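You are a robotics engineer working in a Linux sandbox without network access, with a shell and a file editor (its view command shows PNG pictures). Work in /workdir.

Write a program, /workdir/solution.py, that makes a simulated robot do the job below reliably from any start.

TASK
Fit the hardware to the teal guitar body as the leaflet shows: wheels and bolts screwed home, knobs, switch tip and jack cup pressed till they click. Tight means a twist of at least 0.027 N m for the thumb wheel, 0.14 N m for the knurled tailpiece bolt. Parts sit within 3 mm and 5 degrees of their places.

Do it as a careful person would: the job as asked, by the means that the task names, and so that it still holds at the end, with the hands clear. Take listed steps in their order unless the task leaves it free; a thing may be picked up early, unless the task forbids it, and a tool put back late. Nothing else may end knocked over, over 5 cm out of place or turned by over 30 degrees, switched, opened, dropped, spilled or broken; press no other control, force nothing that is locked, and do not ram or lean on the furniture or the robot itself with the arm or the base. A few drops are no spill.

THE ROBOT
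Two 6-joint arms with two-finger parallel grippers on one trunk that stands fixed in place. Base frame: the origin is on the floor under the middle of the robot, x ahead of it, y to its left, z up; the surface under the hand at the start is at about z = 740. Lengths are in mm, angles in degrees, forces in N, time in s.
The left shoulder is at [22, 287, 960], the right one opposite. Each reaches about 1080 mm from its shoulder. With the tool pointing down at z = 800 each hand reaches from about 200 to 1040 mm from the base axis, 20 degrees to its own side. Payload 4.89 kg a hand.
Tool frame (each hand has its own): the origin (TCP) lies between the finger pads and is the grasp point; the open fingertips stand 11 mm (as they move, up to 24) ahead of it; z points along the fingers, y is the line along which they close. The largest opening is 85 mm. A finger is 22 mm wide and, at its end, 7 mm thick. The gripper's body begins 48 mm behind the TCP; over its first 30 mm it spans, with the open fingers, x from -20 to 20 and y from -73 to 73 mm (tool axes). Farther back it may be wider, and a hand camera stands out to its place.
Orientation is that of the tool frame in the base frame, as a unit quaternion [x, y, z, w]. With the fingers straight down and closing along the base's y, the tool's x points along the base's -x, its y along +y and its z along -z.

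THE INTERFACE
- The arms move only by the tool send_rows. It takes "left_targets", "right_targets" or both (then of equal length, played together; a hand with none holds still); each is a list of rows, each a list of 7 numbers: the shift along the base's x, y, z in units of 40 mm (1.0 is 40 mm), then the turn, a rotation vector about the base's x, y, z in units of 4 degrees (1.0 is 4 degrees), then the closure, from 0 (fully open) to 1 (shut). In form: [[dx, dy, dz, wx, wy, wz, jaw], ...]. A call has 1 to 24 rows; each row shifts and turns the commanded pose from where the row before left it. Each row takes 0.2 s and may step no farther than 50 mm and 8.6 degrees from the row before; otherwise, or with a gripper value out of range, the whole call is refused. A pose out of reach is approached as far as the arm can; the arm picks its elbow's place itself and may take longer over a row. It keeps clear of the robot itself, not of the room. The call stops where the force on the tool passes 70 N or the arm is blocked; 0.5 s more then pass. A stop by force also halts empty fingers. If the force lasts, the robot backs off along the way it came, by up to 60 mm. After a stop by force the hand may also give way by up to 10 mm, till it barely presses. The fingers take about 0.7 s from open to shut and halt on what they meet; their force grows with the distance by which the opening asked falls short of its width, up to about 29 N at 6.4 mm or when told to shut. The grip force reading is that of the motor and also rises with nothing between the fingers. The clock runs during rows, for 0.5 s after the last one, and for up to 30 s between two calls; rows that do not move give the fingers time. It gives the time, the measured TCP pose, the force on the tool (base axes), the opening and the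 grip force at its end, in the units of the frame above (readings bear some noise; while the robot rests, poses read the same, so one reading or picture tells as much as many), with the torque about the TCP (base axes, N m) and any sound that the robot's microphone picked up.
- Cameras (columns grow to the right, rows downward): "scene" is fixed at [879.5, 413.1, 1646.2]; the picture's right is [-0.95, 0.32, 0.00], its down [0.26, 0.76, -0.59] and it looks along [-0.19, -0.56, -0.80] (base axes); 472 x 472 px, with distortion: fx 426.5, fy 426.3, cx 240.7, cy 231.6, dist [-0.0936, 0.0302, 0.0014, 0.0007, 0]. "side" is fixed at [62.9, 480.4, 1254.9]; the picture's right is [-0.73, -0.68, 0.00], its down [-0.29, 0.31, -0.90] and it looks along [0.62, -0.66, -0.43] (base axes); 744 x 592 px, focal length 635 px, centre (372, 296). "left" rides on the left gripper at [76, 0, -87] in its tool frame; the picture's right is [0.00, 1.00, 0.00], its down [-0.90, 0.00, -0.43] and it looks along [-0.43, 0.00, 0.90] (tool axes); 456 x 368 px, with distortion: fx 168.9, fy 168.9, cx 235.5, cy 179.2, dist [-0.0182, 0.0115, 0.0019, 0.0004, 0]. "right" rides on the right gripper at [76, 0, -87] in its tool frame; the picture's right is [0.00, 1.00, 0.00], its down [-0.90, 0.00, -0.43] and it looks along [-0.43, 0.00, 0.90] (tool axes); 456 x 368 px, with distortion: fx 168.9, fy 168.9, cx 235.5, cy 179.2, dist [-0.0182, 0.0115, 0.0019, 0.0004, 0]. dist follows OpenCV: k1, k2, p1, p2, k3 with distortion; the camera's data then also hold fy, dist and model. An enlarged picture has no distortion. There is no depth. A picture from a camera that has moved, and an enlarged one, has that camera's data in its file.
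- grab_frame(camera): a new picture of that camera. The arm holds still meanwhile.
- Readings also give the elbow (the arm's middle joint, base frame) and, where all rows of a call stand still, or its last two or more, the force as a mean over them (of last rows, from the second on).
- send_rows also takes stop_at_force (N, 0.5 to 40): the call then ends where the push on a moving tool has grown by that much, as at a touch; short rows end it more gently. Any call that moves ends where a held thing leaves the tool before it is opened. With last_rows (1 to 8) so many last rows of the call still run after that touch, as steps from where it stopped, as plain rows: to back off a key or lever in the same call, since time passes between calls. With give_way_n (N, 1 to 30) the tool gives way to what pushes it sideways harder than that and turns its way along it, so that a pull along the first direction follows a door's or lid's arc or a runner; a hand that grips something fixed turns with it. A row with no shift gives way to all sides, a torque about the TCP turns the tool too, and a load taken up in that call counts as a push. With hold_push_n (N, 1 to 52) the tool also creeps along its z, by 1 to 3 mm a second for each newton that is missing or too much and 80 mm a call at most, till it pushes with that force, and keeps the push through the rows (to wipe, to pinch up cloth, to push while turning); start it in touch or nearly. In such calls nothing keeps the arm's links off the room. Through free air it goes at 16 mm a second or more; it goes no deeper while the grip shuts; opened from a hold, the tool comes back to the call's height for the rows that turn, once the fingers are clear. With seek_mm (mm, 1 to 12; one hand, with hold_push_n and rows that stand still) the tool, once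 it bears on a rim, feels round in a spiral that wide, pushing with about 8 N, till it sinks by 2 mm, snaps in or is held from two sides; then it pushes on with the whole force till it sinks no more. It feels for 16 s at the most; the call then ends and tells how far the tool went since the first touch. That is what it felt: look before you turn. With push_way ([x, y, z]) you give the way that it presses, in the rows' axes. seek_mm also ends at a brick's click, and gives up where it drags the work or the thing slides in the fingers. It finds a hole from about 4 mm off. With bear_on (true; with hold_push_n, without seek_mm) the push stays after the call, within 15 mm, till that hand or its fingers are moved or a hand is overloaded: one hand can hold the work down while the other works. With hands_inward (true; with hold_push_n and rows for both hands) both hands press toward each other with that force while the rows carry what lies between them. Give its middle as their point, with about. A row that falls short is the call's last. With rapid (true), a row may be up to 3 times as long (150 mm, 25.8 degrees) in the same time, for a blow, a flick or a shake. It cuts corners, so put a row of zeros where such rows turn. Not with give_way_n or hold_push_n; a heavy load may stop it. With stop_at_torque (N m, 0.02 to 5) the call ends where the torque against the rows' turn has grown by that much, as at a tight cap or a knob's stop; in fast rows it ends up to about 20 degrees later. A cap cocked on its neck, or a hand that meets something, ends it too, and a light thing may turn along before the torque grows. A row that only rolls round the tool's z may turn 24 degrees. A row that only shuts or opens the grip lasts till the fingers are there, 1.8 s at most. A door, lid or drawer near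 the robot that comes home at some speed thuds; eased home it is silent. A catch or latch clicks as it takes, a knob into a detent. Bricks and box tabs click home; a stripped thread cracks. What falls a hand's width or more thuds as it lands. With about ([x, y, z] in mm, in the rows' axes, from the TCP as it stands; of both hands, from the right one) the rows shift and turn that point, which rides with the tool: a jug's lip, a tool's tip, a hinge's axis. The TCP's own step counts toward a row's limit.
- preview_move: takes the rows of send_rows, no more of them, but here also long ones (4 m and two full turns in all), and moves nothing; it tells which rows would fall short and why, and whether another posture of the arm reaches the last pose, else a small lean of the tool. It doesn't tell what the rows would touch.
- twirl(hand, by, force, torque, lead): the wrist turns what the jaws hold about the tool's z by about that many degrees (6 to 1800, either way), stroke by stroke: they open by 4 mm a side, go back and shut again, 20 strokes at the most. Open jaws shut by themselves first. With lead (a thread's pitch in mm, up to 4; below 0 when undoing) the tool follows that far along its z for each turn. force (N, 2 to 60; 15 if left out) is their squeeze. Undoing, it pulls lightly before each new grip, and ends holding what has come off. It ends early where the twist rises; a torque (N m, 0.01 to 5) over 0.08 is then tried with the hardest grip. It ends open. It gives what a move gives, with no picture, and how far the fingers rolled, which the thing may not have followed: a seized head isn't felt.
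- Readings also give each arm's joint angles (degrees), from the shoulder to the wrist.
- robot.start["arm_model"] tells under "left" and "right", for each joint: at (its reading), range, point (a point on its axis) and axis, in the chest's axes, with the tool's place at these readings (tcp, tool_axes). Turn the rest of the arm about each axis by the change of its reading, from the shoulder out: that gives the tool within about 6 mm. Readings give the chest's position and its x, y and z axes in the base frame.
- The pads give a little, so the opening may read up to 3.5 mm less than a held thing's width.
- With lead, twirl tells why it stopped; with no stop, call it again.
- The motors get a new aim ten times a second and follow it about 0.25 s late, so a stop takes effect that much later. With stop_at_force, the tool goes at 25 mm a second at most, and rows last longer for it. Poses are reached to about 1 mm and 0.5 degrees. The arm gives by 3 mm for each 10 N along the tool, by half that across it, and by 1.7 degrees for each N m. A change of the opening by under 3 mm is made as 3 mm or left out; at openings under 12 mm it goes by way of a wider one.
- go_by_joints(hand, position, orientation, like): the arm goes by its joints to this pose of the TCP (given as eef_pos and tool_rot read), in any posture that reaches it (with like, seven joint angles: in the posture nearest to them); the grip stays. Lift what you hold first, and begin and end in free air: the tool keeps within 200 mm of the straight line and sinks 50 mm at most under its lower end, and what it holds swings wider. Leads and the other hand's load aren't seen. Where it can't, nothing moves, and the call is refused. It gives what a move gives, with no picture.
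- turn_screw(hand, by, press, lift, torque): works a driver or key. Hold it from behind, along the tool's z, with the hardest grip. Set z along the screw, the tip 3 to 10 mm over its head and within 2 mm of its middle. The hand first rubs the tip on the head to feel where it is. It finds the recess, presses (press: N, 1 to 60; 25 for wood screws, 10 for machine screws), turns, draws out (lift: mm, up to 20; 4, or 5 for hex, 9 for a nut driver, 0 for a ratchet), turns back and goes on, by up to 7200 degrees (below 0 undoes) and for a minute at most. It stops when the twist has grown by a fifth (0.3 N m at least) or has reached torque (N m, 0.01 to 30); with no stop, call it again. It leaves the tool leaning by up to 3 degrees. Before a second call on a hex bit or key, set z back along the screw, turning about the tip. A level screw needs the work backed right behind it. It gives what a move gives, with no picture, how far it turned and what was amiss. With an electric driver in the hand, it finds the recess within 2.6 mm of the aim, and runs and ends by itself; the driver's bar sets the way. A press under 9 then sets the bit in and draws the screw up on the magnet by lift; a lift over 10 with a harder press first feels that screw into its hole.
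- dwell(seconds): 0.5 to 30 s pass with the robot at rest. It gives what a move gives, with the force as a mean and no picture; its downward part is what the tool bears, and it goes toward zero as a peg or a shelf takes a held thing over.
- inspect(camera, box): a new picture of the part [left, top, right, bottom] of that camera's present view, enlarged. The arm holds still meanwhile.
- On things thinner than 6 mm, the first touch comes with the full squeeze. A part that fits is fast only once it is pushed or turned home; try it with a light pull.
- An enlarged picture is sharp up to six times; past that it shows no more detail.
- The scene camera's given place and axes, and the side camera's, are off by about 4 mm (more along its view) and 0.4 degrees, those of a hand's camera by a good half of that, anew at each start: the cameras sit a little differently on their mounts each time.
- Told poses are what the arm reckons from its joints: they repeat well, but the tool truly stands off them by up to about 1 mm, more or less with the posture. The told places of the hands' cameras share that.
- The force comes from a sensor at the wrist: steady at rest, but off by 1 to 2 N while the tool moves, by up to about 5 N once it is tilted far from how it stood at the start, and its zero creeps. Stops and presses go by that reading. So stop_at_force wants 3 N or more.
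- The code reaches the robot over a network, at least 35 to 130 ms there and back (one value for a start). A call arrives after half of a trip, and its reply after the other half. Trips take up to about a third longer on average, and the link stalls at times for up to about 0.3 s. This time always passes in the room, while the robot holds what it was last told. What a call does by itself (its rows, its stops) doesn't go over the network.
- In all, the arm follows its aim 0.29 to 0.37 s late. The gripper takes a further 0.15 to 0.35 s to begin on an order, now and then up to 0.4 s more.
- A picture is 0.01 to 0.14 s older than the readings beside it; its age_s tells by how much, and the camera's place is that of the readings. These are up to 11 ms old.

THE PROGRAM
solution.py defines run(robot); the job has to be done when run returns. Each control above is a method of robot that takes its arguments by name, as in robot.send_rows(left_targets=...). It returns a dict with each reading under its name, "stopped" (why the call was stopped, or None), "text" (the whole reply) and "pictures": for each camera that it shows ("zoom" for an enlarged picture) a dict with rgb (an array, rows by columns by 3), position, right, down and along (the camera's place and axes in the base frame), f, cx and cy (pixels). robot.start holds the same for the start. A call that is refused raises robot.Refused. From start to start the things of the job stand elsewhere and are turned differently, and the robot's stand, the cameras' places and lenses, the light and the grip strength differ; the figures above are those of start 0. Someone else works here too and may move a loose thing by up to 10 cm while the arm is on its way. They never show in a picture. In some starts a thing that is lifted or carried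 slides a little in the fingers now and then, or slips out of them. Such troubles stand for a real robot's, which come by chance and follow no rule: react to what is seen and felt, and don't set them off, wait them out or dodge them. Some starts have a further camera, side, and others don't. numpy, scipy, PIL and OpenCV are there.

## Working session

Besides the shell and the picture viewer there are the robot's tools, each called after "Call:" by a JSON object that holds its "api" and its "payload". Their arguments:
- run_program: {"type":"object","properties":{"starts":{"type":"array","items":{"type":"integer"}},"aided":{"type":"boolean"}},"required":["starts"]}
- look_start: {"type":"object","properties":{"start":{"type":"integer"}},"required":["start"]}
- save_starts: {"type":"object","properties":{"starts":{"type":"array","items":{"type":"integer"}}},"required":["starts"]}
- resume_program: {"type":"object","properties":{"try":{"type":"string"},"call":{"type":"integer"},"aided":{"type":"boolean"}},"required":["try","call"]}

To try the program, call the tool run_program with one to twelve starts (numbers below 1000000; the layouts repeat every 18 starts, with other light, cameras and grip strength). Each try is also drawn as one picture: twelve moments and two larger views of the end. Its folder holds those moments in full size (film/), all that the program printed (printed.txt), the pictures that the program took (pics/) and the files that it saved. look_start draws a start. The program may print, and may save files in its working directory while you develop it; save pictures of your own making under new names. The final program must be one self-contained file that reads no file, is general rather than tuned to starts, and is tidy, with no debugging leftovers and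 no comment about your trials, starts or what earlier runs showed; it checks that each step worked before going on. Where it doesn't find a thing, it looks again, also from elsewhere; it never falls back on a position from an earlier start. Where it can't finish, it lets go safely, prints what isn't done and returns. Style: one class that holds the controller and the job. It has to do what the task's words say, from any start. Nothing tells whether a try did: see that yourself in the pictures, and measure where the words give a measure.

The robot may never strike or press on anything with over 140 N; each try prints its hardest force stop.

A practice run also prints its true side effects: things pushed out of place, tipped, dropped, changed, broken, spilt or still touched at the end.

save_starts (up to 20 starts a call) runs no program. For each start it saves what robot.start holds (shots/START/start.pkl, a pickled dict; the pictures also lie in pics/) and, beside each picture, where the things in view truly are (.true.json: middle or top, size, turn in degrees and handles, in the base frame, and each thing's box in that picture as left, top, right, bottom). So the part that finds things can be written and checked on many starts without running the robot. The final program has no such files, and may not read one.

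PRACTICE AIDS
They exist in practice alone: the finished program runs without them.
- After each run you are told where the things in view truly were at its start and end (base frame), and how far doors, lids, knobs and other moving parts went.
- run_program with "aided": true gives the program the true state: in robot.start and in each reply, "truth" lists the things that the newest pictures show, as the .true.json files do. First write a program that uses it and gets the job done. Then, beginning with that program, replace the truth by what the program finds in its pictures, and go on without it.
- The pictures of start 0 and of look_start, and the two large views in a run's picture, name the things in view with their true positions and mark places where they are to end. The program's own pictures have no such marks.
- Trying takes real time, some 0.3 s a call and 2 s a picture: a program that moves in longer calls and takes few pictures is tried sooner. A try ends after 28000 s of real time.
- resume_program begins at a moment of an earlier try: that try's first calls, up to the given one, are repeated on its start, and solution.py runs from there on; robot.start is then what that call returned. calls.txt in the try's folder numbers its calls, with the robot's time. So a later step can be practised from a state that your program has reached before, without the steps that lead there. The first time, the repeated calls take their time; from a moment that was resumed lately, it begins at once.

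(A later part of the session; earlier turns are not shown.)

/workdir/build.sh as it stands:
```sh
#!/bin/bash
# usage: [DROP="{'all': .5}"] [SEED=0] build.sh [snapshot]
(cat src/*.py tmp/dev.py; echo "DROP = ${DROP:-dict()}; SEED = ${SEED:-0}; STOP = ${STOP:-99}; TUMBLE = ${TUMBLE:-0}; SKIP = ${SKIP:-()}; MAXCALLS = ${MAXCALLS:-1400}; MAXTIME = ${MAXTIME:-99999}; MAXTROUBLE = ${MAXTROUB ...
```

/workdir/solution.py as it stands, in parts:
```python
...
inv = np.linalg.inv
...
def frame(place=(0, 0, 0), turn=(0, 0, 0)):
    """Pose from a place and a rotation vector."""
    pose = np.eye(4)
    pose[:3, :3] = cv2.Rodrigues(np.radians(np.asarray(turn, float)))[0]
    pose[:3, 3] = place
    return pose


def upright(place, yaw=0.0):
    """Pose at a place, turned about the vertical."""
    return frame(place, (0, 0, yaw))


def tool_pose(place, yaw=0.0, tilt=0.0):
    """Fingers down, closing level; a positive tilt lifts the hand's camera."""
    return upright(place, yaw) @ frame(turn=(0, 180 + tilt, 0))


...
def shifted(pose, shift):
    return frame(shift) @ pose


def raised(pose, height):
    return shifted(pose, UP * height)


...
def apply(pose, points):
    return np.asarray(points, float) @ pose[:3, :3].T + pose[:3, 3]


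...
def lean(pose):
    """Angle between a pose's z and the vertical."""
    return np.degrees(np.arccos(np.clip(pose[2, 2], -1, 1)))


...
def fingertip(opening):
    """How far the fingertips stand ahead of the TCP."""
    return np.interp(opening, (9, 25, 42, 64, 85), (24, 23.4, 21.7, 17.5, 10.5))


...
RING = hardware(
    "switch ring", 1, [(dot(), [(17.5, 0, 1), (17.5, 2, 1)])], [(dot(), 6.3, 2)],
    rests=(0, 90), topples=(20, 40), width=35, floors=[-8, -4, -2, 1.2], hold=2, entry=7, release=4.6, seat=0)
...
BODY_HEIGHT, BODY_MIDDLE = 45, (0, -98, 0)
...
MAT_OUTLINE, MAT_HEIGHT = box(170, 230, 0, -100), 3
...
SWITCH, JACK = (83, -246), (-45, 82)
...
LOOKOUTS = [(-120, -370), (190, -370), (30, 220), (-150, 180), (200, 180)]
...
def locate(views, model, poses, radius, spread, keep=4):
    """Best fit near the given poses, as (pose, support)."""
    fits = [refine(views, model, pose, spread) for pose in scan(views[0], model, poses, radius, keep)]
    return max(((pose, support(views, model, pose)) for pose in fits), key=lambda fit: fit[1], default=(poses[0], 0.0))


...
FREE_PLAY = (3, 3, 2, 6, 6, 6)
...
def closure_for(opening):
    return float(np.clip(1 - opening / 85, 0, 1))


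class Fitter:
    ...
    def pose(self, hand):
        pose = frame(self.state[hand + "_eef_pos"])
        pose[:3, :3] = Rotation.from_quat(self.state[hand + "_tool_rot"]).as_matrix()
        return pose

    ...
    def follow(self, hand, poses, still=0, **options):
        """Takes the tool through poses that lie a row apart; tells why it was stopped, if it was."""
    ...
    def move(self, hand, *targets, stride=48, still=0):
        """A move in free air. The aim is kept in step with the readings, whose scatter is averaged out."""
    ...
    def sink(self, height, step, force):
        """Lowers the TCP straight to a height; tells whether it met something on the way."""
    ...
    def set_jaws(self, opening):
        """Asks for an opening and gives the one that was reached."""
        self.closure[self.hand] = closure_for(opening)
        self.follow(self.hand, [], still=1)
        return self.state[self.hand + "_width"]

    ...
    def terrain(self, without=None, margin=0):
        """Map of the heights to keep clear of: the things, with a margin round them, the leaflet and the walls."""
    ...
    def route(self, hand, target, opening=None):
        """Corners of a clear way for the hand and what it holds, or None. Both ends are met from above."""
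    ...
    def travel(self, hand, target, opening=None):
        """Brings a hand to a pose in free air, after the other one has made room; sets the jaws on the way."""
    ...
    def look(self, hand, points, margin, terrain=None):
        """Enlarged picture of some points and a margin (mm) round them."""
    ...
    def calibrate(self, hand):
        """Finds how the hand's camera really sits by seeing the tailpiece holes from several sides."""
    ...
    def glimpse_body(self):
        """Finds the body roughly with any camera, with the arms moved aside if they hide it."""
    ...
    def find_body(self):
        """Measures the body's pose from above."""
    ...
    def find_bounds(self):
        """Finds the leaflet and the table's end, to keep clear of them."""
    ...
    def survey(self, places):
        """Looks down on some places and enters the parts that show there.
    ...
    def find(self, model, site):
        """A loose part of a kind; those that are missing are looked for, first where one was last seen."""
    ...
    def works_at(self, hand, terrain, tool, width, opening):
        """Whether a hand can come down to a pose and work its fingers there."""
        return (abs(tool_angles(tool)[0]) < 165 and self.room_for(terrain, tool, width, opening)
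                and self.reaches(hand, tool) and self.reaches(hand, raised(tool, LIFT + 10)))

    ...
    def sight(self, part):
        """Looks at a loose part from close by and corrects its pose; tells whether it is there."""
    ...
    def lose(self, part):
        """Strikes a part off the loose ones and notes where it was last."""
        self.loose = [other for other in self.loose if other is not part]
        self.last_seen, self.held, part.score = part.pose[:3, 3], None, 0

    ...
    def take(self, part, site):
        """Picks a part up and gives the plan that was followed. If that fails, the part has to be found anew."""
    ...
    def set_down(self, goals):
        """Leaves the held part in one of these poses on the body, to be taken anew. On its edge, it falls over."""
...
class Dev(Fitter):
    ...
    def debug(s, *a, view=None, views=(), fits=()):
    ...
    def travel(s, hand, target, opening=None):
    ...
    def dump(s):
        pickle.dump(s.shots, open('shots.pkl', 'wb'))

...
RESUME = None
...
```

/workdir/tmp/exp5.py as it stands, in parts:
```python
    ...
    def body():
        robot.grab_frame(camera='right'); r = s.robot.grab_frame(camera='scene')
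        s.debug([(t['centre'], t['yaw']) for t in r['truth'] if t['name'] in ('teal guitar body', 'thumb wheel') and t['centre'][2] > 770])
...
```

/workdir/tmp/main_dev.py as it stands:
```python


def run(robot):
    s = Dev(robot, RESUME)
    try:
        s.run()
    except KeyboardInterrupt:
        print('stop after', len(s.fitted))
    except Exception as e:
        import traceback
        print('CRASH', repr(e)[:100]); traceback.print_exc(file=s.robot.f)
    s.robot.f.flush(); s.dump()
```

Call:
{"api": "run_program", "payload": {"starts": [305,311,307], "aided": true}}

```text
start 305: the program ran to its end; ended at 401 s after 228 calls; force stops 1, the hardest at 70 N; side effects: none; picture: runs/042_start305/film.png
truly, at the start (base frame, mm): cream pickup middle [878.0, -349.0, 754.0], turned -86.0 degrees; cream pickup middle [692.0, -488.0, 754.0], turned 52.0 degrees; six-saddle bridge middle [861.0, -504.0, 746.0], turned 115.0 degrees; tailpiece middle [548.0, -524.0, 746.0], turned -138.0 degrees; cream switch ring middle [582.0, 145.0, 765.0], turned -90.0 degrees; thumb wheel middle [630.0, 170.0, 766.0], turned -90.0 degrees; knurled tailpiece bolt middle [745.0, 170.0, 758.0], turned -90.0 degrees; orange ribbed knob middle [513.0, 151.0, 748.0], turned -3.0 degrees; black ribbed knob middle [470.0, 270.0, 748.0], turned 9.0 degrees; thumb wheel middle [643.0, 132.0, 758.0], turned -92.0 degrees; knurled tailpiece bolt middle [745.0, 120.0, 758.0], turned -90.0 degrees; orange ribbed knob middle [521.0, 225.0, 748.0], turned -160.0 degrees; black ribbed knob middle [615.0, 223.0, 748.0], turned 47.0 degrees; cream switch tip middle [611.0, 140.0, 761.0], turned -154.0 degrees; jack cup middle [685.0, 120.0, 759.0], turned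 -90.0 degrees; black lead middle [519.0, 316.0, 743.0]
truly, at the end (base frame, mm): cream pickup middle [878.0, -349.0, 754.0], turned -86.0 degrees; cream pickup middle [692.0, -488.0, 754.0], turned 52.0 degrees; six-saddle bridge middle [861.0, -504.0, 746.0], turned 115.0 degrees; tailpiece middle [548.0, -524.0, 746.0], turned -138.0 degrees; cream switch ring middle [683.0, -58.0, 786.0], turned -167.0 degrees; thumb wheel middle [630.0, 170.0, 766.0], turned -90.0 degrees; knurled tailpiece bolt middle [745.0, 170.0, 758.0], turned -90.0 degrees; orange ribbed knob middle [513.0, 151.0, 748.0], turned -3.0 degrees; black ribbed knob middle [470.0, 270.0, 748.0], turned 9.0 degrees; thumb wheel middle [643.0, 132.0, 758.0], turned -92.0 degrees; knurled tailpiece bolt middle [745.0, 120.0, 758.0], turned -90.0 degrees; orange ribbed knob middle [521.0, 225.0, 748.0], turned -160.0 degrees; black ribbed knob middle [615.0, 223.0, 748.0], turned 47.0 degrees; cream switch tip middle [611.0, 140.0, 761.0], turned -154.0 degrees; jack cup middle [685.0, 120.0, 759.0], turned -90.0 degrees; teal guitar body middle [610.0, -172.0, 775.0], turned -90.0 degrees
t45p2:no t45p7:no t30p2:no t30p7:no t15p7:no t-30p7:no t0p16:no t0soft:no t45fast:no t0p7:no t0p7fast:no

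start 311: the program ran to its end; ended at 136 s after 65 calls; force stops 0; side effects: none; picture: runs/042_start311/film.png
truly, at the start (base frame, mm): cream pickup middle [811.0, -547.0, 754.0], turned 80.0 degrees; cream pickup middle [651.0, -548.0, 754.0], turned 24.0 degrees; six-saddle bridge middle [551.0, -530.0, 746.0], turned 94.0 degrees; tailpiece middle [479.0, -594.0, 746.0], turned -53.0 degrees; cream switch ring middle [582.0, 95.0, 765.0], turned -90.0 degrees; thumb wheel middle [630.0, 120.0, 766.0], turned -90.0 degrees; knurled tailpiece bolt middle [745.0, 120.0, 758.0], turned -90.0 degrees; orange ribbed knob middle [443.0, 159.0, 748.0], turned -6.0 degrees; black ribbed knob middle [515.0, 162.0, 748.0], turned -138.0 degrees; thumb wheel middle [630.0, 70.0, 766.0], turned -90.0 degrees; knurled tailpiece bolt middle [745.0, 70.0, 758.0], turned -90.0 degrees; orange ribbed knob middle [415.0, -99.0, 748.0], turned 130.0 degrees; black ribbed knob middle [453.0, 47.0, 748.0], turned -26.0 degrees; cream switch tip middle [597.0, 51.0, 761.0], turned -57.0 degrees; jack cup middle [685.0, 70.0, 759.0], turned -90.0 degrees; teal guitar body middle [610.0, -223.0, 775.0], turned -90.0 degrees
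truly, at the end (base frame, mm): cream pickup middle [811.0, -547.0, 754.0], turned 80.0 degrees; cream pickup middle [651.0, -548.0, 754.0], turned 24.0 degrees; six-saddle bridge middle [551.0, -530.0, 746.0], turned 94.0 degrees; tailpiece middle [479.0, -594.0, 746.0], turned -53.0 degrees; cream switch ring middle [704.0, -73.0, 786.0], turned -49.0 degrees; thumb wheel middle [630.0, 120.0, 766.0], turned -90.0 degrees; knurled tailpiece bolt middle [745.0, 120.0, 758.0], turned -90.0 degrees; orange ribbed knob middle [443.0, 159.0, 748.0], turned -6.0 degrees; black ribbed knob middle [515.0, 162.0, 748.0], turned -138.0 degrees; thumb wheel middle [630.0, 70.0, 766.0], turned -90.0 degrees; knurled tailpiece bolt middle [745.0, 70.0, 758.0], turned -90.0 degrees; orange ribbed knob middle [415.0, -99.0, 748.0], turned 130.0 degrees; black ribbed knob middle [453.0, 47.0, 748.0], turned -26.0 degrees; cream switch tip middle [597.0, 51.0, 761.0], turned -57.0 degrees; jack cup middle [685.0, 70.0, 759.0], turned -90.0 degrees; teal guitar body middle [610.0, -223.0, 775.0], turned -90.0 degrees
CRASH Trouble('there is no clear way')
t45p2:no

start 307: the program ran to its end; ended at 634 s after 293 calls; force stops 0; side effects: none; picture: runs/042_start307/film.png
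truly, at the start (base frame, mm): cream pickup middle [873.0, -621.0, 754.0], turned 106.0 degrees; cream pickup middle [734.0, -644.0, 754.0], turned 8.0 degrees; six-saddle bridge middle [652.0, -620.0, 746.0], turned 119.0 degrees; tailpiece middle [554.0, -608.0, 746.0], turned -44.0 degrees; cream switch ring middle [682.0, -5.0, 765.0], turned -90.0 degrees; thumb wheel middle [730.0, 20.0, 766.0], turned -90.0 degrees; knurled tailpiece bolt middle [845.0, 20.0, 758.0], turned -90.0 degrees; orange ribbed knob middle [609.0, -46.0, 748.0], turned -67.0 degrees; black ribbed knob middle [925.0, 44.0, 748.0], turned -29.0 degrees; thumb wheel middle [730.0, -30.0, 766.0], turned -90.0 degrees; knurled tailpiece bolt middle [845.0, -30.0, 758.0], turned -90.0 degrees; orange ribbed knob middle [592.0, 79.0, 748.0], turned -108.0 degrees; black ribbed knob middle [534.0, -53.0, 748.0], turned 16.0 degrees; cream switch tip middle [784.0, -9.0, 761.0], turned -136.0 degrees; jack cup middle [785.0, -30.0, 759.0], turned -90.0 degrees; black lead middle [619.0, 166.0, 743.0]
truly, at the end (base frame, mm): cream pickup middle [873.0, -621.0, 754.0], turned 106.0 degrees; cream pickup middle [734.0, -644.0, 754.0], turned 8.0 degrees; six-saddle bridge middle [652.0, -620.0, 746.0], turned 119.0 degrees; tailpiece middle [554.0, -608.0, 746.0], turned -44.0 degrees; cream switch ring middle [800.0, -172.0, 786.0], turned 101.0 degrees; thumb wheel middle [730.0, 20.0, 766.0], turned -90.0 degrees; knurled tailpiece bolt middle [845.0, 20.0, 758.0], turned -90.0 degrees; orange ribbed knob middle [609.0, -46.0, 748.0], turned -67.0 degrees; black ribbed knob middle [925.0, 44.0, 748.0], turned -29.0 degrees; thumb wheel middle [730.0, -30.0, 766.0], turned -90.0 degrees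; knurled tailpiece bolt middle [845.0, -30.0, 758.0], turned -90.0 degrees; orange ribbed knob middle [592.0, 79.0, 748.0], turned -108.0 degrees; black ribbed knob middle [534.0, -53.0, 748.0], turned 16.0 degrees; cream switch tip middle [784.0, -9.0, 761.0], turned -136.0 degrees; jack cup middle [785.0, -30.0, 759.0], turned -90.0 degrees; teal guitar body middle [710.0, -322.0, 775.0], turned -90.0 degrees
t45p2:no t45p7:OK t30p2:no t30p7:no t15p7:no t-30p7:OK t0p16:no t0soft:no t45fast:OK t0p7:OK t0p7fast:OK
```

```bash
cd /workdir && grep -n "VARIANT" -A14 runs/042_start305/log.txt | cut -c1-190 | grep -v "off \[" | sed -n 1,110p
```

```text
60: VARIANT t45p2 45 2 (34.5, 31, 0)
61- yaws [-60, 90, -90, 120, -120, 150]
62-  #38 t77/4 r 14  [708.8, -60.3, 853.9] [-59.9, 45.1, 0.1] F[-0.4, -0.3, 0.2] Tz-0.11 w41.6 g0.0 
64-[9] sight switch ring [0.46 0.67 0.72] 0.0 0.97
65-  #40 t78/2 r 1  [708.8, -60.3, 853.8] [-59.9, 45.1, 0.1] F[-0.2, -0.3, 0.5] Tz-0.11 w38.4 g0.0 
66-  #41 t79/1 r 2  [708.7, -60.3, 822.8] [-59.8, 45.2, 0.1] F[-0.5, 0.4, 0.4] Tz-0.07 w38.4 g0.0 
67-  #42 t80/1 r 2  [708.8, -60.4, 816.2] [-59.8, 45.1, 0.1] F[-0.6, 1.0, 0.6] Tz-0.05 w38.4 g0.1 
69-  #43 t82/2 r 7 {'stop_at_force': 3} [709.1, -60.3, 808.9] [-59.8, 45.1, 0.1] F[0.0, 0.0, 1.6] Tz-0.06 w38.4 g0.1 stopped in row 6 (rightF's lin
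70-  #44 t84/3 r 3  [709.1, -60.3, 808.8] [-59.8, 45.2, 0.1] F[-0.7, 0.1, 6.1] Tz-0.02 w38.4 g0.4 
71-  #45 t85/3 r 1  [709.5, -60.6, 809.1] [-59.7, 45.4, 0.1] F[-1.3, -0.4, 6.5] Tz-0.08 w34.0 g1.5 
72-  #46 t86/3 r 1  [709.5, -61.0, 809.2] [-59.7, 45.1, 0.2] F[-1.7, -1.1, 6.5] Tz-0.1 w29.6 g0.6 
73-  #47 t88/2 r 2  [709.1, -59.8, 812.4] [-59.6, 45.0, 0.2] F[-1.1, 0.2, -0.7] Tz-0.15 w32.5 g0.1 
74-  #48 t89/2 r 1  [709.1, -59.8, 812.5] [-59.6, 45.0, 0.2] F[-0.7, 0.7, -0.1] Tz-0.08 w42.4 g0.1 
--
76: VARIANT t45p7 45 7 (34.5, 31, 0)
77- yaws [-60, 90, -90, 120, -120, 150]
78-  #50 t92/2 r 2  [709.3, -60.0, 854.0] [-59.6, 45.0, 0.2] F[0.2, 0.7, -0.4] Tz-0.02 w42.4 g0.1 
80-[10] sight switch ring [-5.06  8.27  0.74] 0.0 0.98
81-  #52 t94/2 r 1  [709.3, -60.0, 854.0] [-59.6, 45.0, 0.2] F[0.0, 1.0, -0.1] Tz-0.02 w38.4 g0.1 
82-  #53 t95/2 r 2  [704.5, -51.6, 822.2] [-59.6, 45.0, 0.2] F[-0.5, 0.6, 0.8] Tz-0.06 w38.4 g0.1 
83-  #54 t96/1 r 2  [704.1, -51.5, 815.3] [-59.7, 45.0, 0.3] F[-0.5, 0.7, 0.1] Tz-0.06 w38.4 g0.1 
85-  #55 t98/2 r 7 {'stop_at_force': 3} [704.7, -51.5, 809.0] [-59.6, 45.0, 0.2] F[-0.5, 0.4, 1.4] Tz-0.07 w38.4 g0.1 stopped in row 6 (rightF's lin
86-  #56 t99/3 r 3  [704.9, -51.5, 808.8] [-59.9, 45.3, -0.1] F[-3.4, 2.3, 17.4] Tz-0.12 w38.8 g1.5 
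87-  #57 t100/5 r 1  [705.5, -51.9, 809.0] [-59.8, 45.3, 0.1] F[-2.1, -0.3, 17.0] Tz-0.07 w34.4 g3.6 
88-  #58 t102/3 r 1  [705.7, -52.1, 809.2] [-60.1, 45.2, 0.1] F[-2.7, -0.7, 17.2] Tz-0.13 w34.4 g17.3 
89-  #59 t102/2 r 1  [706.0, -52.7, 809.7] [-60.2, 45.1, 0.2] F[-1.7, -0.9, 18.7] Tz-0.13 w33.5 g37.3 
90-  #60 t104/2 r 8  [704.8, -51.6, 818.7] [-60.4, 45.0, -0.4] F[-0.2, 1.1, 0.0] Tz-0.02 w15.2 g1.9 stopped in row 4 (right hand): the held thing left the tool; the commanded pose is now the
--
97: VARIANT t30p2 30 2 (34.5, 31, 0)
98- yaws [0, 30, -30, 60, -60, 90, -90, 120, -120, 150]
99-  #67 t116/4 r 12  [701.8, -44.9, 855.0] [-0.1, 30.0, 0.1] F[-1.1, -0.5, 0.6] Tz-0.07 w42.0 g0.0 
101-[12] sight switch ring [7.29 9.37 0.74] 0.0 0.97
102-  #69 t117/2 r 1  [701.8, -44.9, 855.0] [-0.1, 30.0, 0.1] F[-1.3, -0.6, 0.4] Tz-0.08 w38.8 g0.0 
103-  #70 t118/1 r 2  [708.9, -35.7, 823.4] [-0.1, 30.0, -0.0] F[-0.9, -0.7, -0.2] Tz-0.06 w38.8 g0.0 
104-  #71 t120/1 r 2  [709.4, -36.0, 816.9] [-0.1, 30.0, 0.1] F[-1.0, -0.6, -0.2] Tz-0.06 w38.8 g0.1 
106-  #72 t121/2 r 7 {'stop_at_force': 3} [709.2, -35.9, 810.4] [-0.1, 30.0, -0.0] F[-1.5, -0.4, 0.2] Tz-0.05 w38.8 g0.0 stopped in row 6 (rightF's lin
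107-  #73 t122/2 r 3  [709.2, -35.9, 810.3] [-0.1, 30.0, -0.0] F[-2.8, -0.5, 4.3] Tz-0.04 w38.8 g0.5 
108-  #74 t124/3 r 1  [709.6, -36.1, 810.9] [-0.1, 29.9, -0.0] F[-2.3, -1.1, 6.5] Tz-0.05 w34.8 g5.1 
109-  #75 t125/3 r 1  [710.0, -36.1, 810.7] [-0.2, 29.8, -0.2] F[-0.4, -0.8, 7.1] Tz-0.01 w34.4 g16.8 
110-  #76 t126/3 r 1  [710.2, -34.5, 812.7] [0.0, 29.8, 0.1] F[-1.5, 1.2, 11.0] Tz-0.08 w0.0 g34.7 
111-  #77 t127/2 r 2  [709.0, -35.8, 814.1] [-0.0, 30.0, -0.1] F[-1.3, -0.4, -0.3] Tz-0.05 w0.0 g33.7 stopped in row 2 (right hand): the held thing left the tool; the commanded pose is now t
--
114: VARIANT t30p7 30 7 (34.5, 31, 0)
115- yaws [0, 30, -30, 60, -60, 90, -90, 120, -120, 150]
116-  #80 t132/2 r 2  [709.4, -35.9, 854.7] [-0.0, 30.0, -0.1] F[-1.4, -0.8, -0.3] Tz-0.09 w42.0 g0.0 
118-[13] sight switch ring [-0.19 -9.49  0.74] 0.0 0.97
119-  #82 t133/2 r 1  [709.4, -35.9, 854.7] [-0.0, 30.0, -0.1] F[-1.3, -0.7, -0.5] Tz-0.08 w39.2 g0.0 
120-  #83 t134/1 r 2  [708.6, -45.0, 824.2] [-0.0, 30.0, -0.1] F[-1.5, -0.9, -0.1] Tz-0.08 w39.2 g0.0 
121-  #84 t135/1 r 2  [708.8, -44.9, 816.7] [-0.0, 30.0, -0.1] F[-1.5, -0.2, -0.5] Tz-0.02 w39.2 g0.0 
123-  #85 t137/2 r 7 {'stop_at_force': 3} [708.8, -45.0, 810.1] [-0.0, 30.0, -0.1] F[-1.5, 0.3, 0.3] Tz0.01 w39.2 g0.1 stopped in row 6 (rightF's lin
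124-  #86 t138/3 r 3  [708.8, -44.8, 809.9] [-0.0, 30.1, -0.1] F[-4.7, -0.6, 15.2] Tz0.03 w39.6 g1.8 
125-  #87 t140/3 r 1  [709.4, -44.4, 810.5] [0.2, 30.0, 0.2] F[-3.5, -0.4, 16.5] Tz-0.02 w34.4 g5.8 
126-  #88 t141/3 r 1  [709.5, -44.6, 810.6] [0.0, 29.9, 0.1] F[-4.1, 0.5, 17.8] Tz-0.06 w34.0 g16.3 
127-  #89 t142/3 r 1  [709.7, -44.7, 810.7] [0.0, 29.9, 0.1] F[-3.5, 0.1, 17.2] Tz-0.09 w34.0 g40.9 
128-  #90 t143/3 r 8  [709.0, -45.3, 826.9] [0.0, 29.8, 0.1] F[-1.3, -0.9, -0.3] Tz-0.1 w10.8 g1.6 stopped in row 5 (right hand): the held thing left the tool; the commanded pose is now the 
--
135: VARIANT t15p7 15 7 (34.5, 31, 0)
136- yaws [0, 30, -30, 60, -60, 90, -90, 120, -120, 150]
137-  #97 t154/3 r 4  [702.2, -45.1, 854.6] [0.0, 15.1, 0.2] F[-0.8, -0.7, -1.3] Tz-0.04 w42.0 g0.0 
139-[15] sight switch ring [ -1.65 -11.37   0.02] 0.0 0.06
140-  #99 t156/3 r 8  [731.8, -44.8, 1070.1] [-0.1, 0.2, 0.1] F[0.5, 0.1, -0.5] Tz-0.01 w85.2 g0.2 
142-[16] survey [707.35 -45.15 740.  ]
143-  #104 t179/16 r 11  [688.2, -70.1, 899.3] [-59.7, -0.1, -0.5] F[-0.3, 0.5, -0.2] Tz0.0 w85.2 g0.0 
145-  #106 t184/5 r 21  [687.7, -79.3, 900.0] [60.0, -0.1, -0.1] F[0.3, 0.6, 0.0] Tz0.01 w85.2 g0.0 
147-[18] examine switch ring [690.11 -74.6  785.96] 0.0 0.79 0.86 1.8
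148- enter switch ring [690.11 -74.6  785.96] 0.0 2.59
149-  #108 t190/4 r 21  [724.8, 37.6, 885.0] [-59.9, 0.1, -0.2] F[0.0, -0.4, -0.1] Tz0.0 w85.2 g0.1 
--
198: VARIANT t-30p7 -30 7 (34.5, 31, 0)
199- yaws [0, 30, -30, 60, -60, 90, -90, 120, -120, 150]
200-  #149 t285/3 r 9  [688.8, -74.7, 854.4] [0.1, -30.1, -0.0] F[-0.3, 1.9, 0.3] Tz-0.13 w42.0 g0.0 
202-[33] sight switch ring [-0.17  1.67  0.36] 0.0 0.97
203-  #151 t287/1 r 1  [688.4, -74.5, 854.4] [0.1, -30.1, -0.0] F[0.1, 2.0, 0.8] Tz-0.13 w38.8 g0.0 
204-  #152 t288/1 r 2  [688.0, -72.7, 823.9] [0.1, -30.1, -0.0] F[1.0, 1.6, 0.4] Tz-0.09 w38.8 g0.0 
205-  #153 t289/1 r 2  [688.0, -72.9, 816.9] [0.1, -30.1, -0.0] F[0.4, 0.9, 1.0] Tz-0.05 w38.8 g0.0 
207-  #154 t290/2 r 7 {'stop_at_force': 3} [688.2, -72.7, 810.2] [0.1, -30.1, -0.0] F[0.7, 1.3, 0.6] Tz-0.07 w38.8 g0.1 stopped in row 6 (rightF's lin
208-  #155 t292/2 r 3  [688.2, -72.5, 810.0] [0.1, -30.5, -0.0] F[-1.8, 0.1, 13.8] Tz-0.1 w39.2 g1.8 
209-  #156 t294/4 r 1  [688.4, -72.5, 810.5] [0.0, -30.4, 0.0] F[-1.2, 0.5, 14.8] Tz-0.16 w34.8 g4.6 
210-  #157 t295/2 r 1  [688.5, -72.6, 810.6] [-0.1, -30.4, 0.0] F[-1.0, 0.3, 14.1] Tz-0.12 w34.8 g19.1 
211-  #158 t296/2 r 1  [688.6, -72.7, 810.7] [-0.1, -30.3, 0.0] F[-1.1, 0.2, 14.3] Tz-0.16 w34.8 g41.0 
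212-  #159 t297/2 r 8  [687.6, -72.4, 821.3] [-0.0, -29.8, 0.1] F[0.7, 1.6, 0.5] Tz-0.1 w0.0 g26.0 stopped in row 4 (right hand): the held thing left the tool; the commanded pose is now the 
--
219: VARIANT t0p16 0 16 (34.5, 31, 0)
220- yaws [0, 30, -30, 60, -60, 90, -90, 120, -120, 150]
221-  #166 t308/2 r 6  [689.1, -72.5, 852.7] [-0.1, 0.1, 0.1] F[-0.4, 0.3, 1.1] Tz-0.01 w42.0 g0.1 
223-[35] sight switch ring [ 2.14 -2.56  0.49] 0.0 0.94
224-  #168 t310/1 r 1  [690.3, -72.8, 852.8] [-0.1, 0.1, 0.1] F[-0.3, 0.6, 0.6] Tz0.0 w38.8 g0.1 
225-  #169 t311/1 r 2  [691.9, -75.4, 821.3] [-0.1, 0.1, 0.1] F[-0.1, -0.7, 0.2] Tz0.02 w38.8 g0.0 
226-  #170 t312/1 r 2  [692.2, -75.1, 814.0] [-0.1, 0.1, -0.0] F[-0.1, -0.5, -0.1] Tz0.03 w38.8 g0.0 
228-  #171 t314/2 r 7 {'stop_at_force': 3} [692.3, -75.1, 807.6] [-0.1, 0.1, -0.0] F[0.1, -0.5, 1.4] Tz0.0 w38.8 g0.5 stopped in row 6 (rightF's lin
229-  #172 t316/3 r 3  [692.6, -74.6, 807.6] [-0.1, -0.2, 0.0] F[-7.2, -1.6, 33.1] Tz0.03 w37.2 g6.8 
230-  #173 t317/2 r 1  [693.5, -74.7, 808.0] [0.0, -0.2, 0.0] F[-5.9, -1.1, 33.4] Tz-0.01 w32.8 g7.9 
231-  #174 t319/3 r 1  [694.3, -74.8, 809.8] [-0.0, -0.6, 0.3] F[-2.9, -1.1, 36.5] Tz-0.01 w30.4 g7.1 
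232-  #175 t324/7 r 1  [695.0, -74.8, 810.6] [0.0, -0.5, -0.1] F[-3.4, -2.8, 37.6] Tz0.01 w0.0 g16.0 
233-  #176 t326/2 r 2  [692.1, -75.1, 811.4] [0.0, 0.0, -0.2] F[0.2, -0.8, -0.2] Tz0.0 w0.0 g36.5 stopped in row 2 (right hand): the held thing left the tool; the commanded pose is now the m
--
236: VARIANT t0soft 0 7 (32.8,)
237- yaws [0, 30, -30, 60, -60, 90, -90, 120, -120, 150, -150]
238-  #179 t330/1 r 2  [692.0, -75.1, 852.1] [0.0, 0.0, -0.2] F[0.7, 0.4, -0.5] Tz-0.01 w42.0 g0.0 
240-[36] sight switch ring [-0.62  0.67  0.43] 0.0 0.93
241-  #181 t332/1 r 1  [692.0, -75.1, 852.0] [0.0, 0.0, -0.2] F[0.3, 0.4, -0.1] Tz0.0 w39.2 g0.0 
242-  #182 t333/1 r 2  [691.1, -74.5, 822.0] [0.0, 0.0, 0.3] F[0.4, 0.8, 0.4] Tz0.01 w39.2 g0.0 
243-  #183 t334/1 r 2  [691.4, -74.7, 815.0] [-0.0, -0.1, 0.3] F[0.3, -0.2, 0.7] Tz0.01 w39.2 g0.2 
245-  #184 t336/2 r 7 {'stop_at_force': 3} [691.5, -74.5, 807.8] [0.0, 0.0, 0.2] F[-0.2, -0.9, 0.2] Tz0.0 w39.2 g0.2 stopped in row 6 (rightF's lin
246-  #185 t337/2 r 3  [691.5, -74.4, 807.5] [-0.0, -0.1, 0.1] F[-3.5, -2.1, 14.4] Tz-0.01 w39.6 g1.3 
247-  #186 t339/2 r 1  [692.2, -74.0, 810.2] [0.0, -0.3, 0.0] F[-2.3, -0.9, 19.5] Tz0.02 w30.4 g3.5 
248-  #187 t340/1 r 2  [690.8, -74.8, 811.3] [0.0, -0.1, 0.0] F[0.3, -0.1, -0.4] Tz0.0 w32.5 g0.0 stopped in row 2 (right hand): the held thing left the tool; the commanded pose is now the m
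249-  #188 t341/1 r 1  [690.8, -74.8, 811.3] [0.0, 0.0, 0.0] F[0.3, 0.1, -0.3] Tz0.0 w42.4 g0.0 
250-  #189 t342/1 r 2  [690.5, -74.6, 831.6] [0.0, -0.1, 0.0] F[0.8, -0.1, -0.2] Tz-0.01 w42.4 g0.1 
251: VARIANT t45fast 45 4 (0,)
```

```bash
cd /workdir && grep -n "VARIANT\|LIFTED\|sight" -A0 runs/042_start307/log.txt | grep -v "^--" | cut -c1-160; grep -n "VARIANT t0p7 " -A22 runs/042_start307/log.txt | cut -c1-190
```

```text
41:[7] sight switch ring [0.12 0.76 0.11] 0.0 0.9
57: VARIANT t45p2 45 2 (34.5, 31, 0)
61:[9] sight switch ring [-0.04  0.13  0.44] 0.0 0.98
73:[10] LIFTED 0.0 [-0.01  2.23 -0.19] 11.54 0.75
78: VARIANT t45p7 45 7 (34.5, 31, 0)
82:[11] sight switch ring [0.43 5.76 0.44] 0.0 0.98
94:[12] LIFTED 34.0 [-0.25  0.39 -0.24] 1.17 0.97
99: VARIANT t30p2 30 2 (34.5, 31, 0)
103:[13] sight switch ring [0.32 1.16 0.49] 0.0 0.97
115:[14] LIFTED 0.0 [-1.54 -0.84 -0.25] 29.72 0.56
120: VARIANT t30p7 30 7 (34.5, 31, 0)
124:[15] sight switch ring [-3.97 -7.75  0.59] 0.0 0.97
137: VARIANT t15p7 15 7 (34.5, 31, 0)
141:[16] sight switch ring [-0.7   7.94  0.58] 0.0 0.89
153:[17] LIFTED 0.0 [-1.98 -4.31 -0.2 ] 30.05 0.59
158: VARIANT t-30p7 -30 7 (34.5, 31, 0)
162:[18] sight switch ring [-0.11 -4.36  0.44] 0.0 0.96
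174:[19] LIFTED 34.0 [-0.08  0.84 -0.55] 0.54 0.9
179: VARIANT t0p16 0 16 (34.5, 31, 0)
183:[20] sight switch ring [0.08 0.37 0.39] 0.0 0.94
196: VARIANT t0soft 0 7 (32.8,)
200:[21] sight switch ring [-0.08 -0.25  0.47] 0.0 0.93
211: VARIANT t45fast 45 4 (0,)
215:[22] sight switch ring [ 3.6  15.83  0.04] 0.0 0.08
318:[62] sight switch ring [ 0.58 -0.09  0.37] 0.0 0.98
328:[63] LIFTED 34.0 [ 0.03  0.95 -0.1 ] 0.67 0.97
333: VARIANT t0p7 0 7 (34.5, 31, 0)
337:[64] sight switch ring [1.05 1.81 0.29] 0.0 0.93
349:[65] LIFTED 34.3 [ 0.06  0.94 -0.58] 0.14 0.86
354: VARIANT t0p7fast 0 7 (0,)
358:[66] sight switch ring [ 0.05 -0.46  0.22] 0.0 0.94
368:[67] LIFTED 34.3 [-0.15  0.42 -0.5 ] 0.2 0.87
333: VARIANT t0p7 0 7 (34.5, 31, 0)
334- yaws [0, 30, -30, 60, -60, 90, -90, 120, -120, 150, -150]
335-  #262 t587/6 r 14  [799.3, -173.9, 852.4] [-0.1, 0.2, -0.0] F[0.6, -0.9, -0.6] Tz-0.01 w42.5 g0.0 
336-    off [-0.06  0.24  0.  ] [ 0.    0.23 -0.11]
337-[64] sight switch ring [1.05 1.81 0.29] 0.0 0.93
338-  #264 t589/2 r 1  [799.3, -173.9, 852.4] [-0.1, 0.2, -0.0] F[0.5, -0.9, -0.5] Tz-0.02 w38.4 g0.2 
339-  #265 t590/1 r 2  [800.4, -172.3, 821.6] [-0.1, -0.1, -0.1] F[0.3, -0.7, 0.4] Tz0.02 w38.4 g0.0 
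340-  #266 t592/1 r 2  [800.4, -172.3, 814.7] [-0.1, -0.2, -0.1] F[0.1, -0.4, 0.0] Tz0.02 w38.4 g0.1 
341-    off [-0.    0.03  0.3 ] [-0.11 -0.23 -0.11]
342-  #267 t593/2 r 7 {'stop_at_force': 3} [800.4, -172.3, 807.9] [-0.1, -0.1, -0.1] F[0.4, -0.9, 0.6] Tz0.02 w38.4 g0.1 stopped in row 6 (rightF's lin
343-  #268 t595/3 r 3  [800.4, -172.1, 807.6] [-0.1, -0.2, -0.1] F[-3.5, -1.4, 13.6] Tz0.02 w39.1 g1.4 
344-  #269 t597/5 r 1  [801.0, -171.8, 808.1] [-0.1, -0.1, 0.0] F[0.1, -0.9, 1.1] Tz0.0 w34.7 g0.0 stopped in row 1 (right hand): the held thing left the tool; the commanded pose is now the 
345-  #270 t598/3 r 1  [801.0, -171.8, 808.3] [-0.1, -0.1, 0.0] F[-0.4, -0.7, 2.6] Tz0.0 w34.3 g18.3 
346-  #271 t600/4 r 1  [801.0, -171.7, 808.4] [-0.1, -0.2, 0.0] F[0.1, -0.6, 2.5] Tz-0.01 w34.3 g34.8 
347-  #272 t602/5 r 8  [801.4, -171.9, 839.8] [-0.1, -0.1, 0.0] F[0.3, -0.6, -0.4] Tz0.02 w34.3 g34.5 
348-  #273 t605/5 r 10  [800.9, -171.5, 839.4] [0.0, -0.1, 0.0] F[0.3, -0.6, -0.2] Tz0.0 w34.3 g34.3 
349-[65] LIFTED 34.3 [ 0.06  0.94 -0.58] 0.14 0.86
350-  #275 t607/4 r 4  [800.9, -172.6, 814.7] [-0.1, -0.2, 0.0] F[0.4, -0.6, -0.2] Tz0.02 w34.3 g34.1 
351-  #276 t609/3 r 6 {'stop_at_force': 3} [800.8, -172.4, 808.3] [-0.1, -0.1, 0.0] F[-0.5, -0.5, 0.4] Tz0.0 w34.3 g34.8 stopped in row 6 (rightF's lin
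352-  #277 t610/2 r 1  [800.8, -172.4, 808.3] [-0.1, -0.1, 0.0] F[0.0, -0.4, 0.2] Tz0.01 w42.5 g0.1 
353-  #278 t611/1 r 2  [800.6, -172.6, 828.1] [-0.1, -0.1, 0.0] F[-0.3, -0.8, -0.5] Tz-0.01 w42.5 g0.1 
354- VARIANT t0p7fast 0 7 (0,)
355- yaws [0, 30, -30, 60, -60, 90, -90, 120, -120, 150, -150]
```

```bash
cd /workdir && cat > tmp/x2.py <<'E'


def run(robot):
    s = Dev(robot, RESUME); out = []
    try:
        s.glimpse_body(); s.find_body(); s.mat = raised(s.body, MAT_HEIGHT - BODY_HEIGHT); s.find_bounds(); s.calibrate('right'); s.survey(LOOKOUTS[2:3])
        h = 'right'; part = [p for p in s.loose if p.model is RING][0]; site = s.body @ frame((*SWITCH, 0))
        s.take(part, site); place = s.body @ frame((85, 20, 4.5)); s.set_down([place @ upright((0, 0, 0), y) for y in range(0, 360, 15)]); z0 = s.body[2, 3]
        for name, tilt, extra, steps in VARIANTS:
          try:
            s.debug('VARIANT', name, tilt, extra, steps)
            def tool_y(yaw): return tool_pose((*part.pose[:2, 3], z0), yaw, tilt) @ frame((11 * np.sign(tilt) * (abs(tilt) > 8), 0, -fingertip(35)))
            yaws = [y for y in (0, 30, -30, 60, -60, 90, -90, 120, -120, 150, -150) if s.works_at(h, s.terrain(part), raised(tool_y(y), 2.5), 35, 42) and s.route(h, raised(tool_y(y), 45), 42)]
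            if not yaws:
                out.append(name + ':unreach'); continue
            def tool_at(): return tool_y(yaws[min(len(yaws) - 1, tilt > 35)])
            s.travel(h, raised(tool_at(), 45), 42)
            if not s.sight(part):
                s.lose(part); part = s.find(RING, site)
                if lean(part.pose) > 5 or abs(part.pose[2, 3] - z0) > 3:
                    out.append('(off)'); break
                s.travel(h, raised(tool_at(), 45), 42); s.sight(part)
            part.pose[2, 3] = z0; tool = tool_at()
            s.closure[h] = closure_for(38.5); s.move(h, raised(tool, 14), raised(tool, 7), stride=25, still=1)
            s.sink(tool[2, 3] - 6, 2, 3)
            s.follow(h, [raised(s.aim[h], -extra * k / 2) for k in (1, 2)], still=1)
            gs = []
            for w in steps:
                if s.set_jaws(w) < 30: break
                gs.append(s.state[h + '_grasp_force'])
            ok = s.state[h + '_width'] > 32
            if ok:
                s.follow(h, [raised(s.aim[h], (extra + 25) * k / 6) for k in range(1, 7)], still=2)
                s.follow(h, [shifted(s.aim[h], (0, d, 0)) for d in (15, 40, 40, 0, -40, -40, -15, 0)], still=2)
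                view = s.look(h, apply(s.pose(h), (0, 0, 22)), 25)
                expected = raised(part.pose, s.pose(h)[2, 3] - tool[2, 3]); pose, score = locate([view], RING, [expected @ frame(turn=(0, t, 0)) for t in range(-30, 31, 5)], 7, FREE_PLAY)
                s.debug('LIFTED', s.state[h + '_width'], s.state[h + '_grasp_force'], (inv(expected) @ pose)[:3, 3], lean(pose), score, view=view, fits=[(RING, pose)])
                ok = score > 0.8 and s.state[h + '_width'] > 32
                s.move(h, raised(tool, 8), stride=10); s.sink(tool[2, 3] - 3, 2, 3)
            else:
                s.follow(h, [raised(s.aim[h], extra + 4)], still=1)
            out.append(f'{name}:{"OK" if ok else "no" if gs and len(gs) == len(steps) else "pop"}({max(gs or [0]):.0f})')
            s.set_jaws(42); s.follow(h, [raised(s.aim[h], 10), raised(s.aim[h], 20)])
          except Trouble as e:
            out.append(f'{name}:{e}')
    except BaseException as e:
        import traceback
        print('CRASH', repr(e)[:100]); traceback.print_exc(file=s.robot.f)
    print(' '.join(out)); s.robot.f.flush(); s.dump()


VARIANTS = [('0p0s34', 0, 0, (34,)), ('0p1s33', 0, 1, (33,)), ('0p3s34', 0, 3, (34,)), ('0p0E', 0, 0, (34.5, 31)), ('30p7s34', 30, 7, (34,)), ('30p7s33', 30, 7, (33,)), ('-30p7s33', -30, 7, (33,)), ('-30p2s34', -30, 2, (34,)), ('45p7s33', 45, 7, (33,)), ('45p3s34', 45, 3, (34,)), ('-15p5s335', -15, 5, (33.5,)), ('0p7s34', 0, 7, (34,))]
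E
MAXCALLS=500 ./build.sh && cat tmp/x2.py >> solution.py
```

```text
(no output)
```

Call:
{"api": "run_program", "payload": {"starts": [305,311,307,300], "aided": true}}

```text
start 305: the program ran to its end; ended at 377 s after 213 calls; force stops 0; side effects: none; picture: runs/043_start305/film.png
truly, at the start (base frame, mm): cream pickup middle [878.0, -349.0, 754.0], turned -86.0 degrees; cream pickup middle [692.0, -488.0, 754.0], turned 52.0 degrees; six-saddle bridge middle [861.0, -504.0, 746.0], turned 115.0 degrees; tailpiece middle [548.0, -524.0, 746.0], turned -138.0 degrees; cream switch ring middle [582.0, 145.0, 765.0], turned -90.0 degrees; thumb wheel middle [630.0, 170.0, 766.0], turned -90.0 degrees; knurled tailpiece bolt middle [745.0, 170.0, 758.0], turned -90.0 degrees; orange ribbed knob middle [513.0, 151.0, 748.0], turned -3.0 degrees; black ribbed knob middle [470.0, 270.0, 748.0], turned 9.0 degrees; thumb wheel middle [643.0, 132.0, 758.0], turned -92.0 degrees; knurled tailpiece bolt middle [745.0, 120.0, 758.0], turned -90.0 degrees; orange ribbed knob middle [521.0, 225.0, 748.0], turned -160.0 degrees; black ribbed knob middle [615.0, 223.0, 748.0], turned 47.0 degrees; cream switch tip middle [611.0, 140.0, 761.0], turned -154.0 degrees; jack cup middle [685.0, 120.0, 759.0], turned -90.0 degrees; black lead middle [519.0, 316.0, 743.0]
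truly, at the end (base frame, mm): cream pickup middle [878.0, -349.0, 754.0], turned -86.0 degrees; cream pickup middle [692.0, -488.0, 754.0], turned 52.0 degrees; six-saddle bridge middle [861.0, -504.0, 746.0], turned 115.0 degrees; tailpiece middle [548.0, -524.0, 746.0], turned -138.0 degrees; cream switch ring middle [689.0, -79.0, 786.0], turned 76.0 degrees; thumb wheel middle [630.0, 170.0, 766.0], turned -90.0 degrees; knurled tailpiece bolt middle [745.0, 170.0, 758.0], turned -90.0 degrees; orange ribbed knob middle [513.0, 151.0, 748.0], turned -3.0 degrees; black ribbed knob middle [470.0, 270.0, 748.0], turned 9.0 degrees; thumb wheel middle [643.0, 132.0, 758.0], turned -92.0 degrees; knurled tailpiece bolt middle [745.0, 120.0, 758.0], turned -90.0 degrees; orange ribbed knob middle [521.0, 225.0, 748.0], turned -160.0 degrees; black ribbed knob middle [615.0, 223.0, 748.0], turned 47.0 degrees; cream switch tip middle [611.0, 140.0, 761.0], turned -154.0 degrees; jack cup middle [685.0, 120.0, 759.0], turned -90.0 degrees; teal guitar body middle [610.0, -172.0, 775.0], turned -90.0 degrees
0p0s34:OK(0) 0p1s33:pop(0) 0p3s34:OK(7) 0p0E:OK(17) 30p7s34:OK(10) 30p7s33:OK(12) -30p7s33:OK(2) -30p2s34:OK(3) 45p7s33:no(2) 45p3s34:OK(5) -15p5s335:OK(5) 0p7s34:OK(7)

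start 311: the program ran to its end; ended at 574 s after 275 calls; force stops 0; side effects: none; picture: runs/043_start311/film.png
truly, at the start (base frame, mm): cream pickup middle [811.0, -547.0, 754.0], turned 80.0 degrees; cream pickup middle [651.0, -548.0, 754.0], turned 24.0 degrees; six-saddle bridge middle [551.0, -530.0, 746.0], turned 94.0 degrees; tailpiece middle [479.0, -594.0, 746.0], turned -53.0 degrees; cream switch ring middle [582.0, 95.0, 765.0], turned -90.0 degrees; thumb wheel middle [630.0, 120.0, 766.0], turned -90.0 degrees; knurled tailpiece bolt middle [745.0, 120.0, 758.0], turned -90.0 degrees; orange ribbed knob middle [443.0, 159.0, 748.0], turned -6.0 degrees; black ribbed knob middle [515.0, 162.0, 748.0], turned -138.0 degrees; thumb wheel middle [630.0, 70.0, 766.0], turned -90.0 degrees; knurled tailpiece bolt middle [745.0, 70.0, 758.0], turned -90.0 degrees; orange ribbed knob middle [415.0, -99.0, 748.0], turned 130.0 degrees; black ribbed knob middle [453.0, 47.0, 748.0], turned -26.0 degrees; cream switch tip middle [597.0, 51.0, 761.0], turned -57.0 degrees; jack cup middle [685.0, 70.0, 759.0], turned -90.0 degrees; teal guitar body middle [610.0, -223.0, 775.0], turned -90.0 degrees
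truly, at the end (base frame, mm): cream pickup middle [811.0, -547.0, 754.0], turned 80.0 degrees; cream pickup middle [651.0, -548.0, 754.0], turned 24.0 degrees; six-saddle bridge middle [551.0, -530.0, 746.0], turned 94.0 degrees; tailpiece middle [479.0, -594.0, 746.0], turned -53.0 degrees; cream switch ring middle [699.0, -74.0, 786.0], turned 74.0 degrees; thumb wheel middle [630.0, 120.0, 766.0], turned -90.0 degrees; knurled tailpiece bolt middle [745.0, 120.0, 758.0], turned -90.0 degrees; orange ribbed knob middle [443.0, 159.0, 748.0], turned -6.0 degrees; black ribbed knob middle [515.0, 162.0, 748.0], turned -138.0 degrees; thumb wheel middle [630.0, 70.0, 766.0], turned -90.0 degrees; knurled tailpiece bolt middle [745.0, 70.0, 758.0], turned -90.0 degrees; orange ribbed knob middle [415.0, -99.0, 748.0], turned 130.0 degrees; black ribbed knob middle [453.0, 47.0, 748.0], turned -26.0 degrees; cream switch tip middle [597.0, 51.0, 761.0], turned -57.0 degrees; jack cup middle [685.0, 70.0, 759.0], turned -90.0 degrees; teal guitar body middle [610.0, -223.0, 775.0], turned -90.0 degrees
0p0s34:OK(2) 0p1s33:no(1) 0p3s34:no(0) 0p0E:OK(17) 30p7s34:OK(2) 30p7s33:no(4) -30p7s33:OK(5) -30p2s34:OK(5) 45p7s33:no(4) 45p3s34:no(0) -15p5s335:OK(5) 0p7s34:OK(1)

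start 307: the program ran to its end; ended at 317 s after 188 calls; force stops 0; side effects: none; picture: runs/043_start307/film.png
truly, at the start (base frame, mm): cream pickup middle [873.0, -621.0, 754.0], turned 106.0 degrees; cream pickup middle [734.0, -644.0, 754.0], turned 8.0 degrees; six-saddle bridge middle [652.0, -620.0, 746.0], turned 119.0 degrees; tailpiece middle [554.0, -608.0, 746.0], turned -44.0 degrees; cream switch ring middle [682.0, -5.0, 765.0], turned -90.0 degrees; thumb wheel middle [730.0, 20.0, 766.0], turned -90.0 degrees; knurled tailpiece bolt middle [845.0, 20.0, 758.0], turned -90.0 degrees; orange ribbed knob middle [609.0, -46.0, 748.0], turned -67.0 degrees; black ribbed knob middle [925.0, 44.0, 748.0], turned -29.0 degrees; thumb wheel middle [730.0, -30.0, 766.0], turned -90.0 degrees; knurled tailpiece bolt middle [845.0, -30.0, 758.0], turned -90.0 degrees; orange ribbed knob middle [592.0, 79.0, 748.0], turned -108.0 degrees; black ribbed knob middle [534.0, -53.0, 748.0], turned 16.0 degrees; cream switch tip middle [784.0, -9.0, 761.0], turned -136.0 degrees; jack cup middle [785.0, -30.0, 759.0], turned -90.0 degrees; black lead middle [619.0, 166.0, 743.0]
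truly, at the end (base frame, mm): cream pickup middle [873.0, -621.0, 754.0], turned 106.0 degrees; cream pickup middle [734.0, -644.0, 754.0], turned 8.0 degrees; six-saddle bridge middle [652.0, -620.0, 746.0], turned 119.0 degrees; tailpiece middle [554.0, -608.0, 746.0], turned -44.0 degrees; cream switch ring middle [792.0, -203.0, 786.0], turned -75.0 degrees; thumb wheel middle [730.0, 20.0, 766.0], turned -90.0 degrees; knurled tailpiece bolt middle [845.0, 20.0, 758.0], turned -90.0 degrees; orange ribbed knob middle [609.0, -46.0, 748.0], turned -67.0 degrees; black ribbed knob middle [925.0, 44.0, 748.0], turned -29.0 degrees; thumb wheel middle [730.0, -30.0, 766.0], turned -90.0 degrees; knurled tailpiece bolt middle [845.0, -30.0, 758.0], turned -90.0 degrees; orange ribbed knob middle [592.0, 79.0, 748.0], turned -108.0 degrees; black ribbed knob middle [534.0, -53.0, 748.0], turned 16.0 degrees; cream switch tip middle [784.0, -9.0, 761.0], turned -136.0 degrees; jack cup middle [785.0, -30.0, 759.0], turned -90.0 degrees; teal guitar body middle [710.0, -322.0, 775.0], turned -90.0 degrees
0p0s34:no(1) 0p1s33:no(0) 0p3s34:no(2) 0p0E:pop(0) 30p7s34:OK(4) 30p7s33:no(8) -30p7s33:OK(4) -30p2s34:OK(2) 45p7s33:OK(16) 45p3s34:OK(8) -15p5s335:OK(6) 0p7s34:no(8)

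start 300: the program ran to its end; ended at 283 s after 182 calls; force stops 0; side effects: none; picture: runs/043_start300/film.png
truly, at the start (base frame, mm): cream pickup middle [662.0, -573.0, 754.0], turned -176.0 degrees; cream pickup middle [824.0, -581.0, 754.0], turned 63.0 degrees; six-saddle bridge middle [480.0, -549.0, 746.0], turned -88.0 degrees; tailpiece middle [558.0, -622.0, 746.0], turned 43.0 degrees; cream switch ring middle [582.0, 45.0, 765.0], turned -90.0 degrees; thumb wheel middle [630.0, 70.0, 766.0], turned -90.0 degrees; knurled tailpiece bolt middle [745.0, 70.0, 758.0], turned -90.0 degrees; orange ribbed knob middle [415.0, -78.0, 748.0], turned -98.0 degrees; black ribbed knob middle [413.0, -178.0, 748.0], turned 140.0 degrees; thumb wheel middle [675.0, 62.0, 758.0], turned -79.0 degrees; knurled tailpiece bolt middle [745.0, 20.0, 758.0], turned -90.0 degrees; orange ribbed knob middle [638.0, 133.0, 748.0], turned 75.0 degrees; black ribbed knob middle [517.0, 16.0, 748.0], turned -142.0 degrees; cream switch tip middle [714.0, 51.0, 761.0], turned -101.0 degrees; jack cup middle [685.0, 20.0, 759.0], turned -90.0 degrees; black lead middle [619.0, 216.0, 743.0]
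truly, at the end (base frame, mm): cream pickup middle [662.0, -573.0, 754.0], turned -176.0 degrees; cream pickup middle [824.0, -581.0, 754.0], turned 63.0 degrees; six-saddle bridge middle [480.0, -549.0, 746.0], turned -88.0 degrees; tailpiece middle [558.0, -622.0, 746.0], turned 43.0 degrees; cream switch ring middle [689.0, -144.0, 786.0], turned -101.0 degrees; thumb wheel middle [630.0, 70.0, 766.0], turned -90.0 degrees; knurled tailpiece bolt middle [745.0, 70.0, 758.0], turned -90.0 degrees; orange ribbed knob middle [415.0, -78.0, 748.0], turned -98.0 degrees; black ribbed knob middle [413.0, -178.0, 748.0], turned 140.0 degrees; thumb wheel middle [675.0, 62.0, 758.0], turned -79.0 degrees; knurled tailpiece bolt middle [745.0, 20.0, 758.0], turned -90.0 degrees; orange ribbed knob middle [638.0, 133.0, 748.0], turned 75.0 degrees; black ribbed knob middle [517.0, 16.0, 748.0], turned -142.0 degrees; cream switch tip middle [714.0, 51.0, 761.0], turned -101.0 degrees; jack cup middle [685.0, 20.0, 759.0], turned -90.0 degrees; teal guitar body middle [610.0, -272.0, 775.0], turned -90.0 degrees
0p0s34:no(0) 0p1s33:no(4) 0p3s34:no(2) 0p0E:pop(0) 30p7s34:no(10) 30p7s33:OK(11) -30p7s33:OK(11) -30p2s34:OK(7) 45p7s33:OK(1) 45p3s34:OK(8) -15p5s335:no(13) 0p7s34:no(0)
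```

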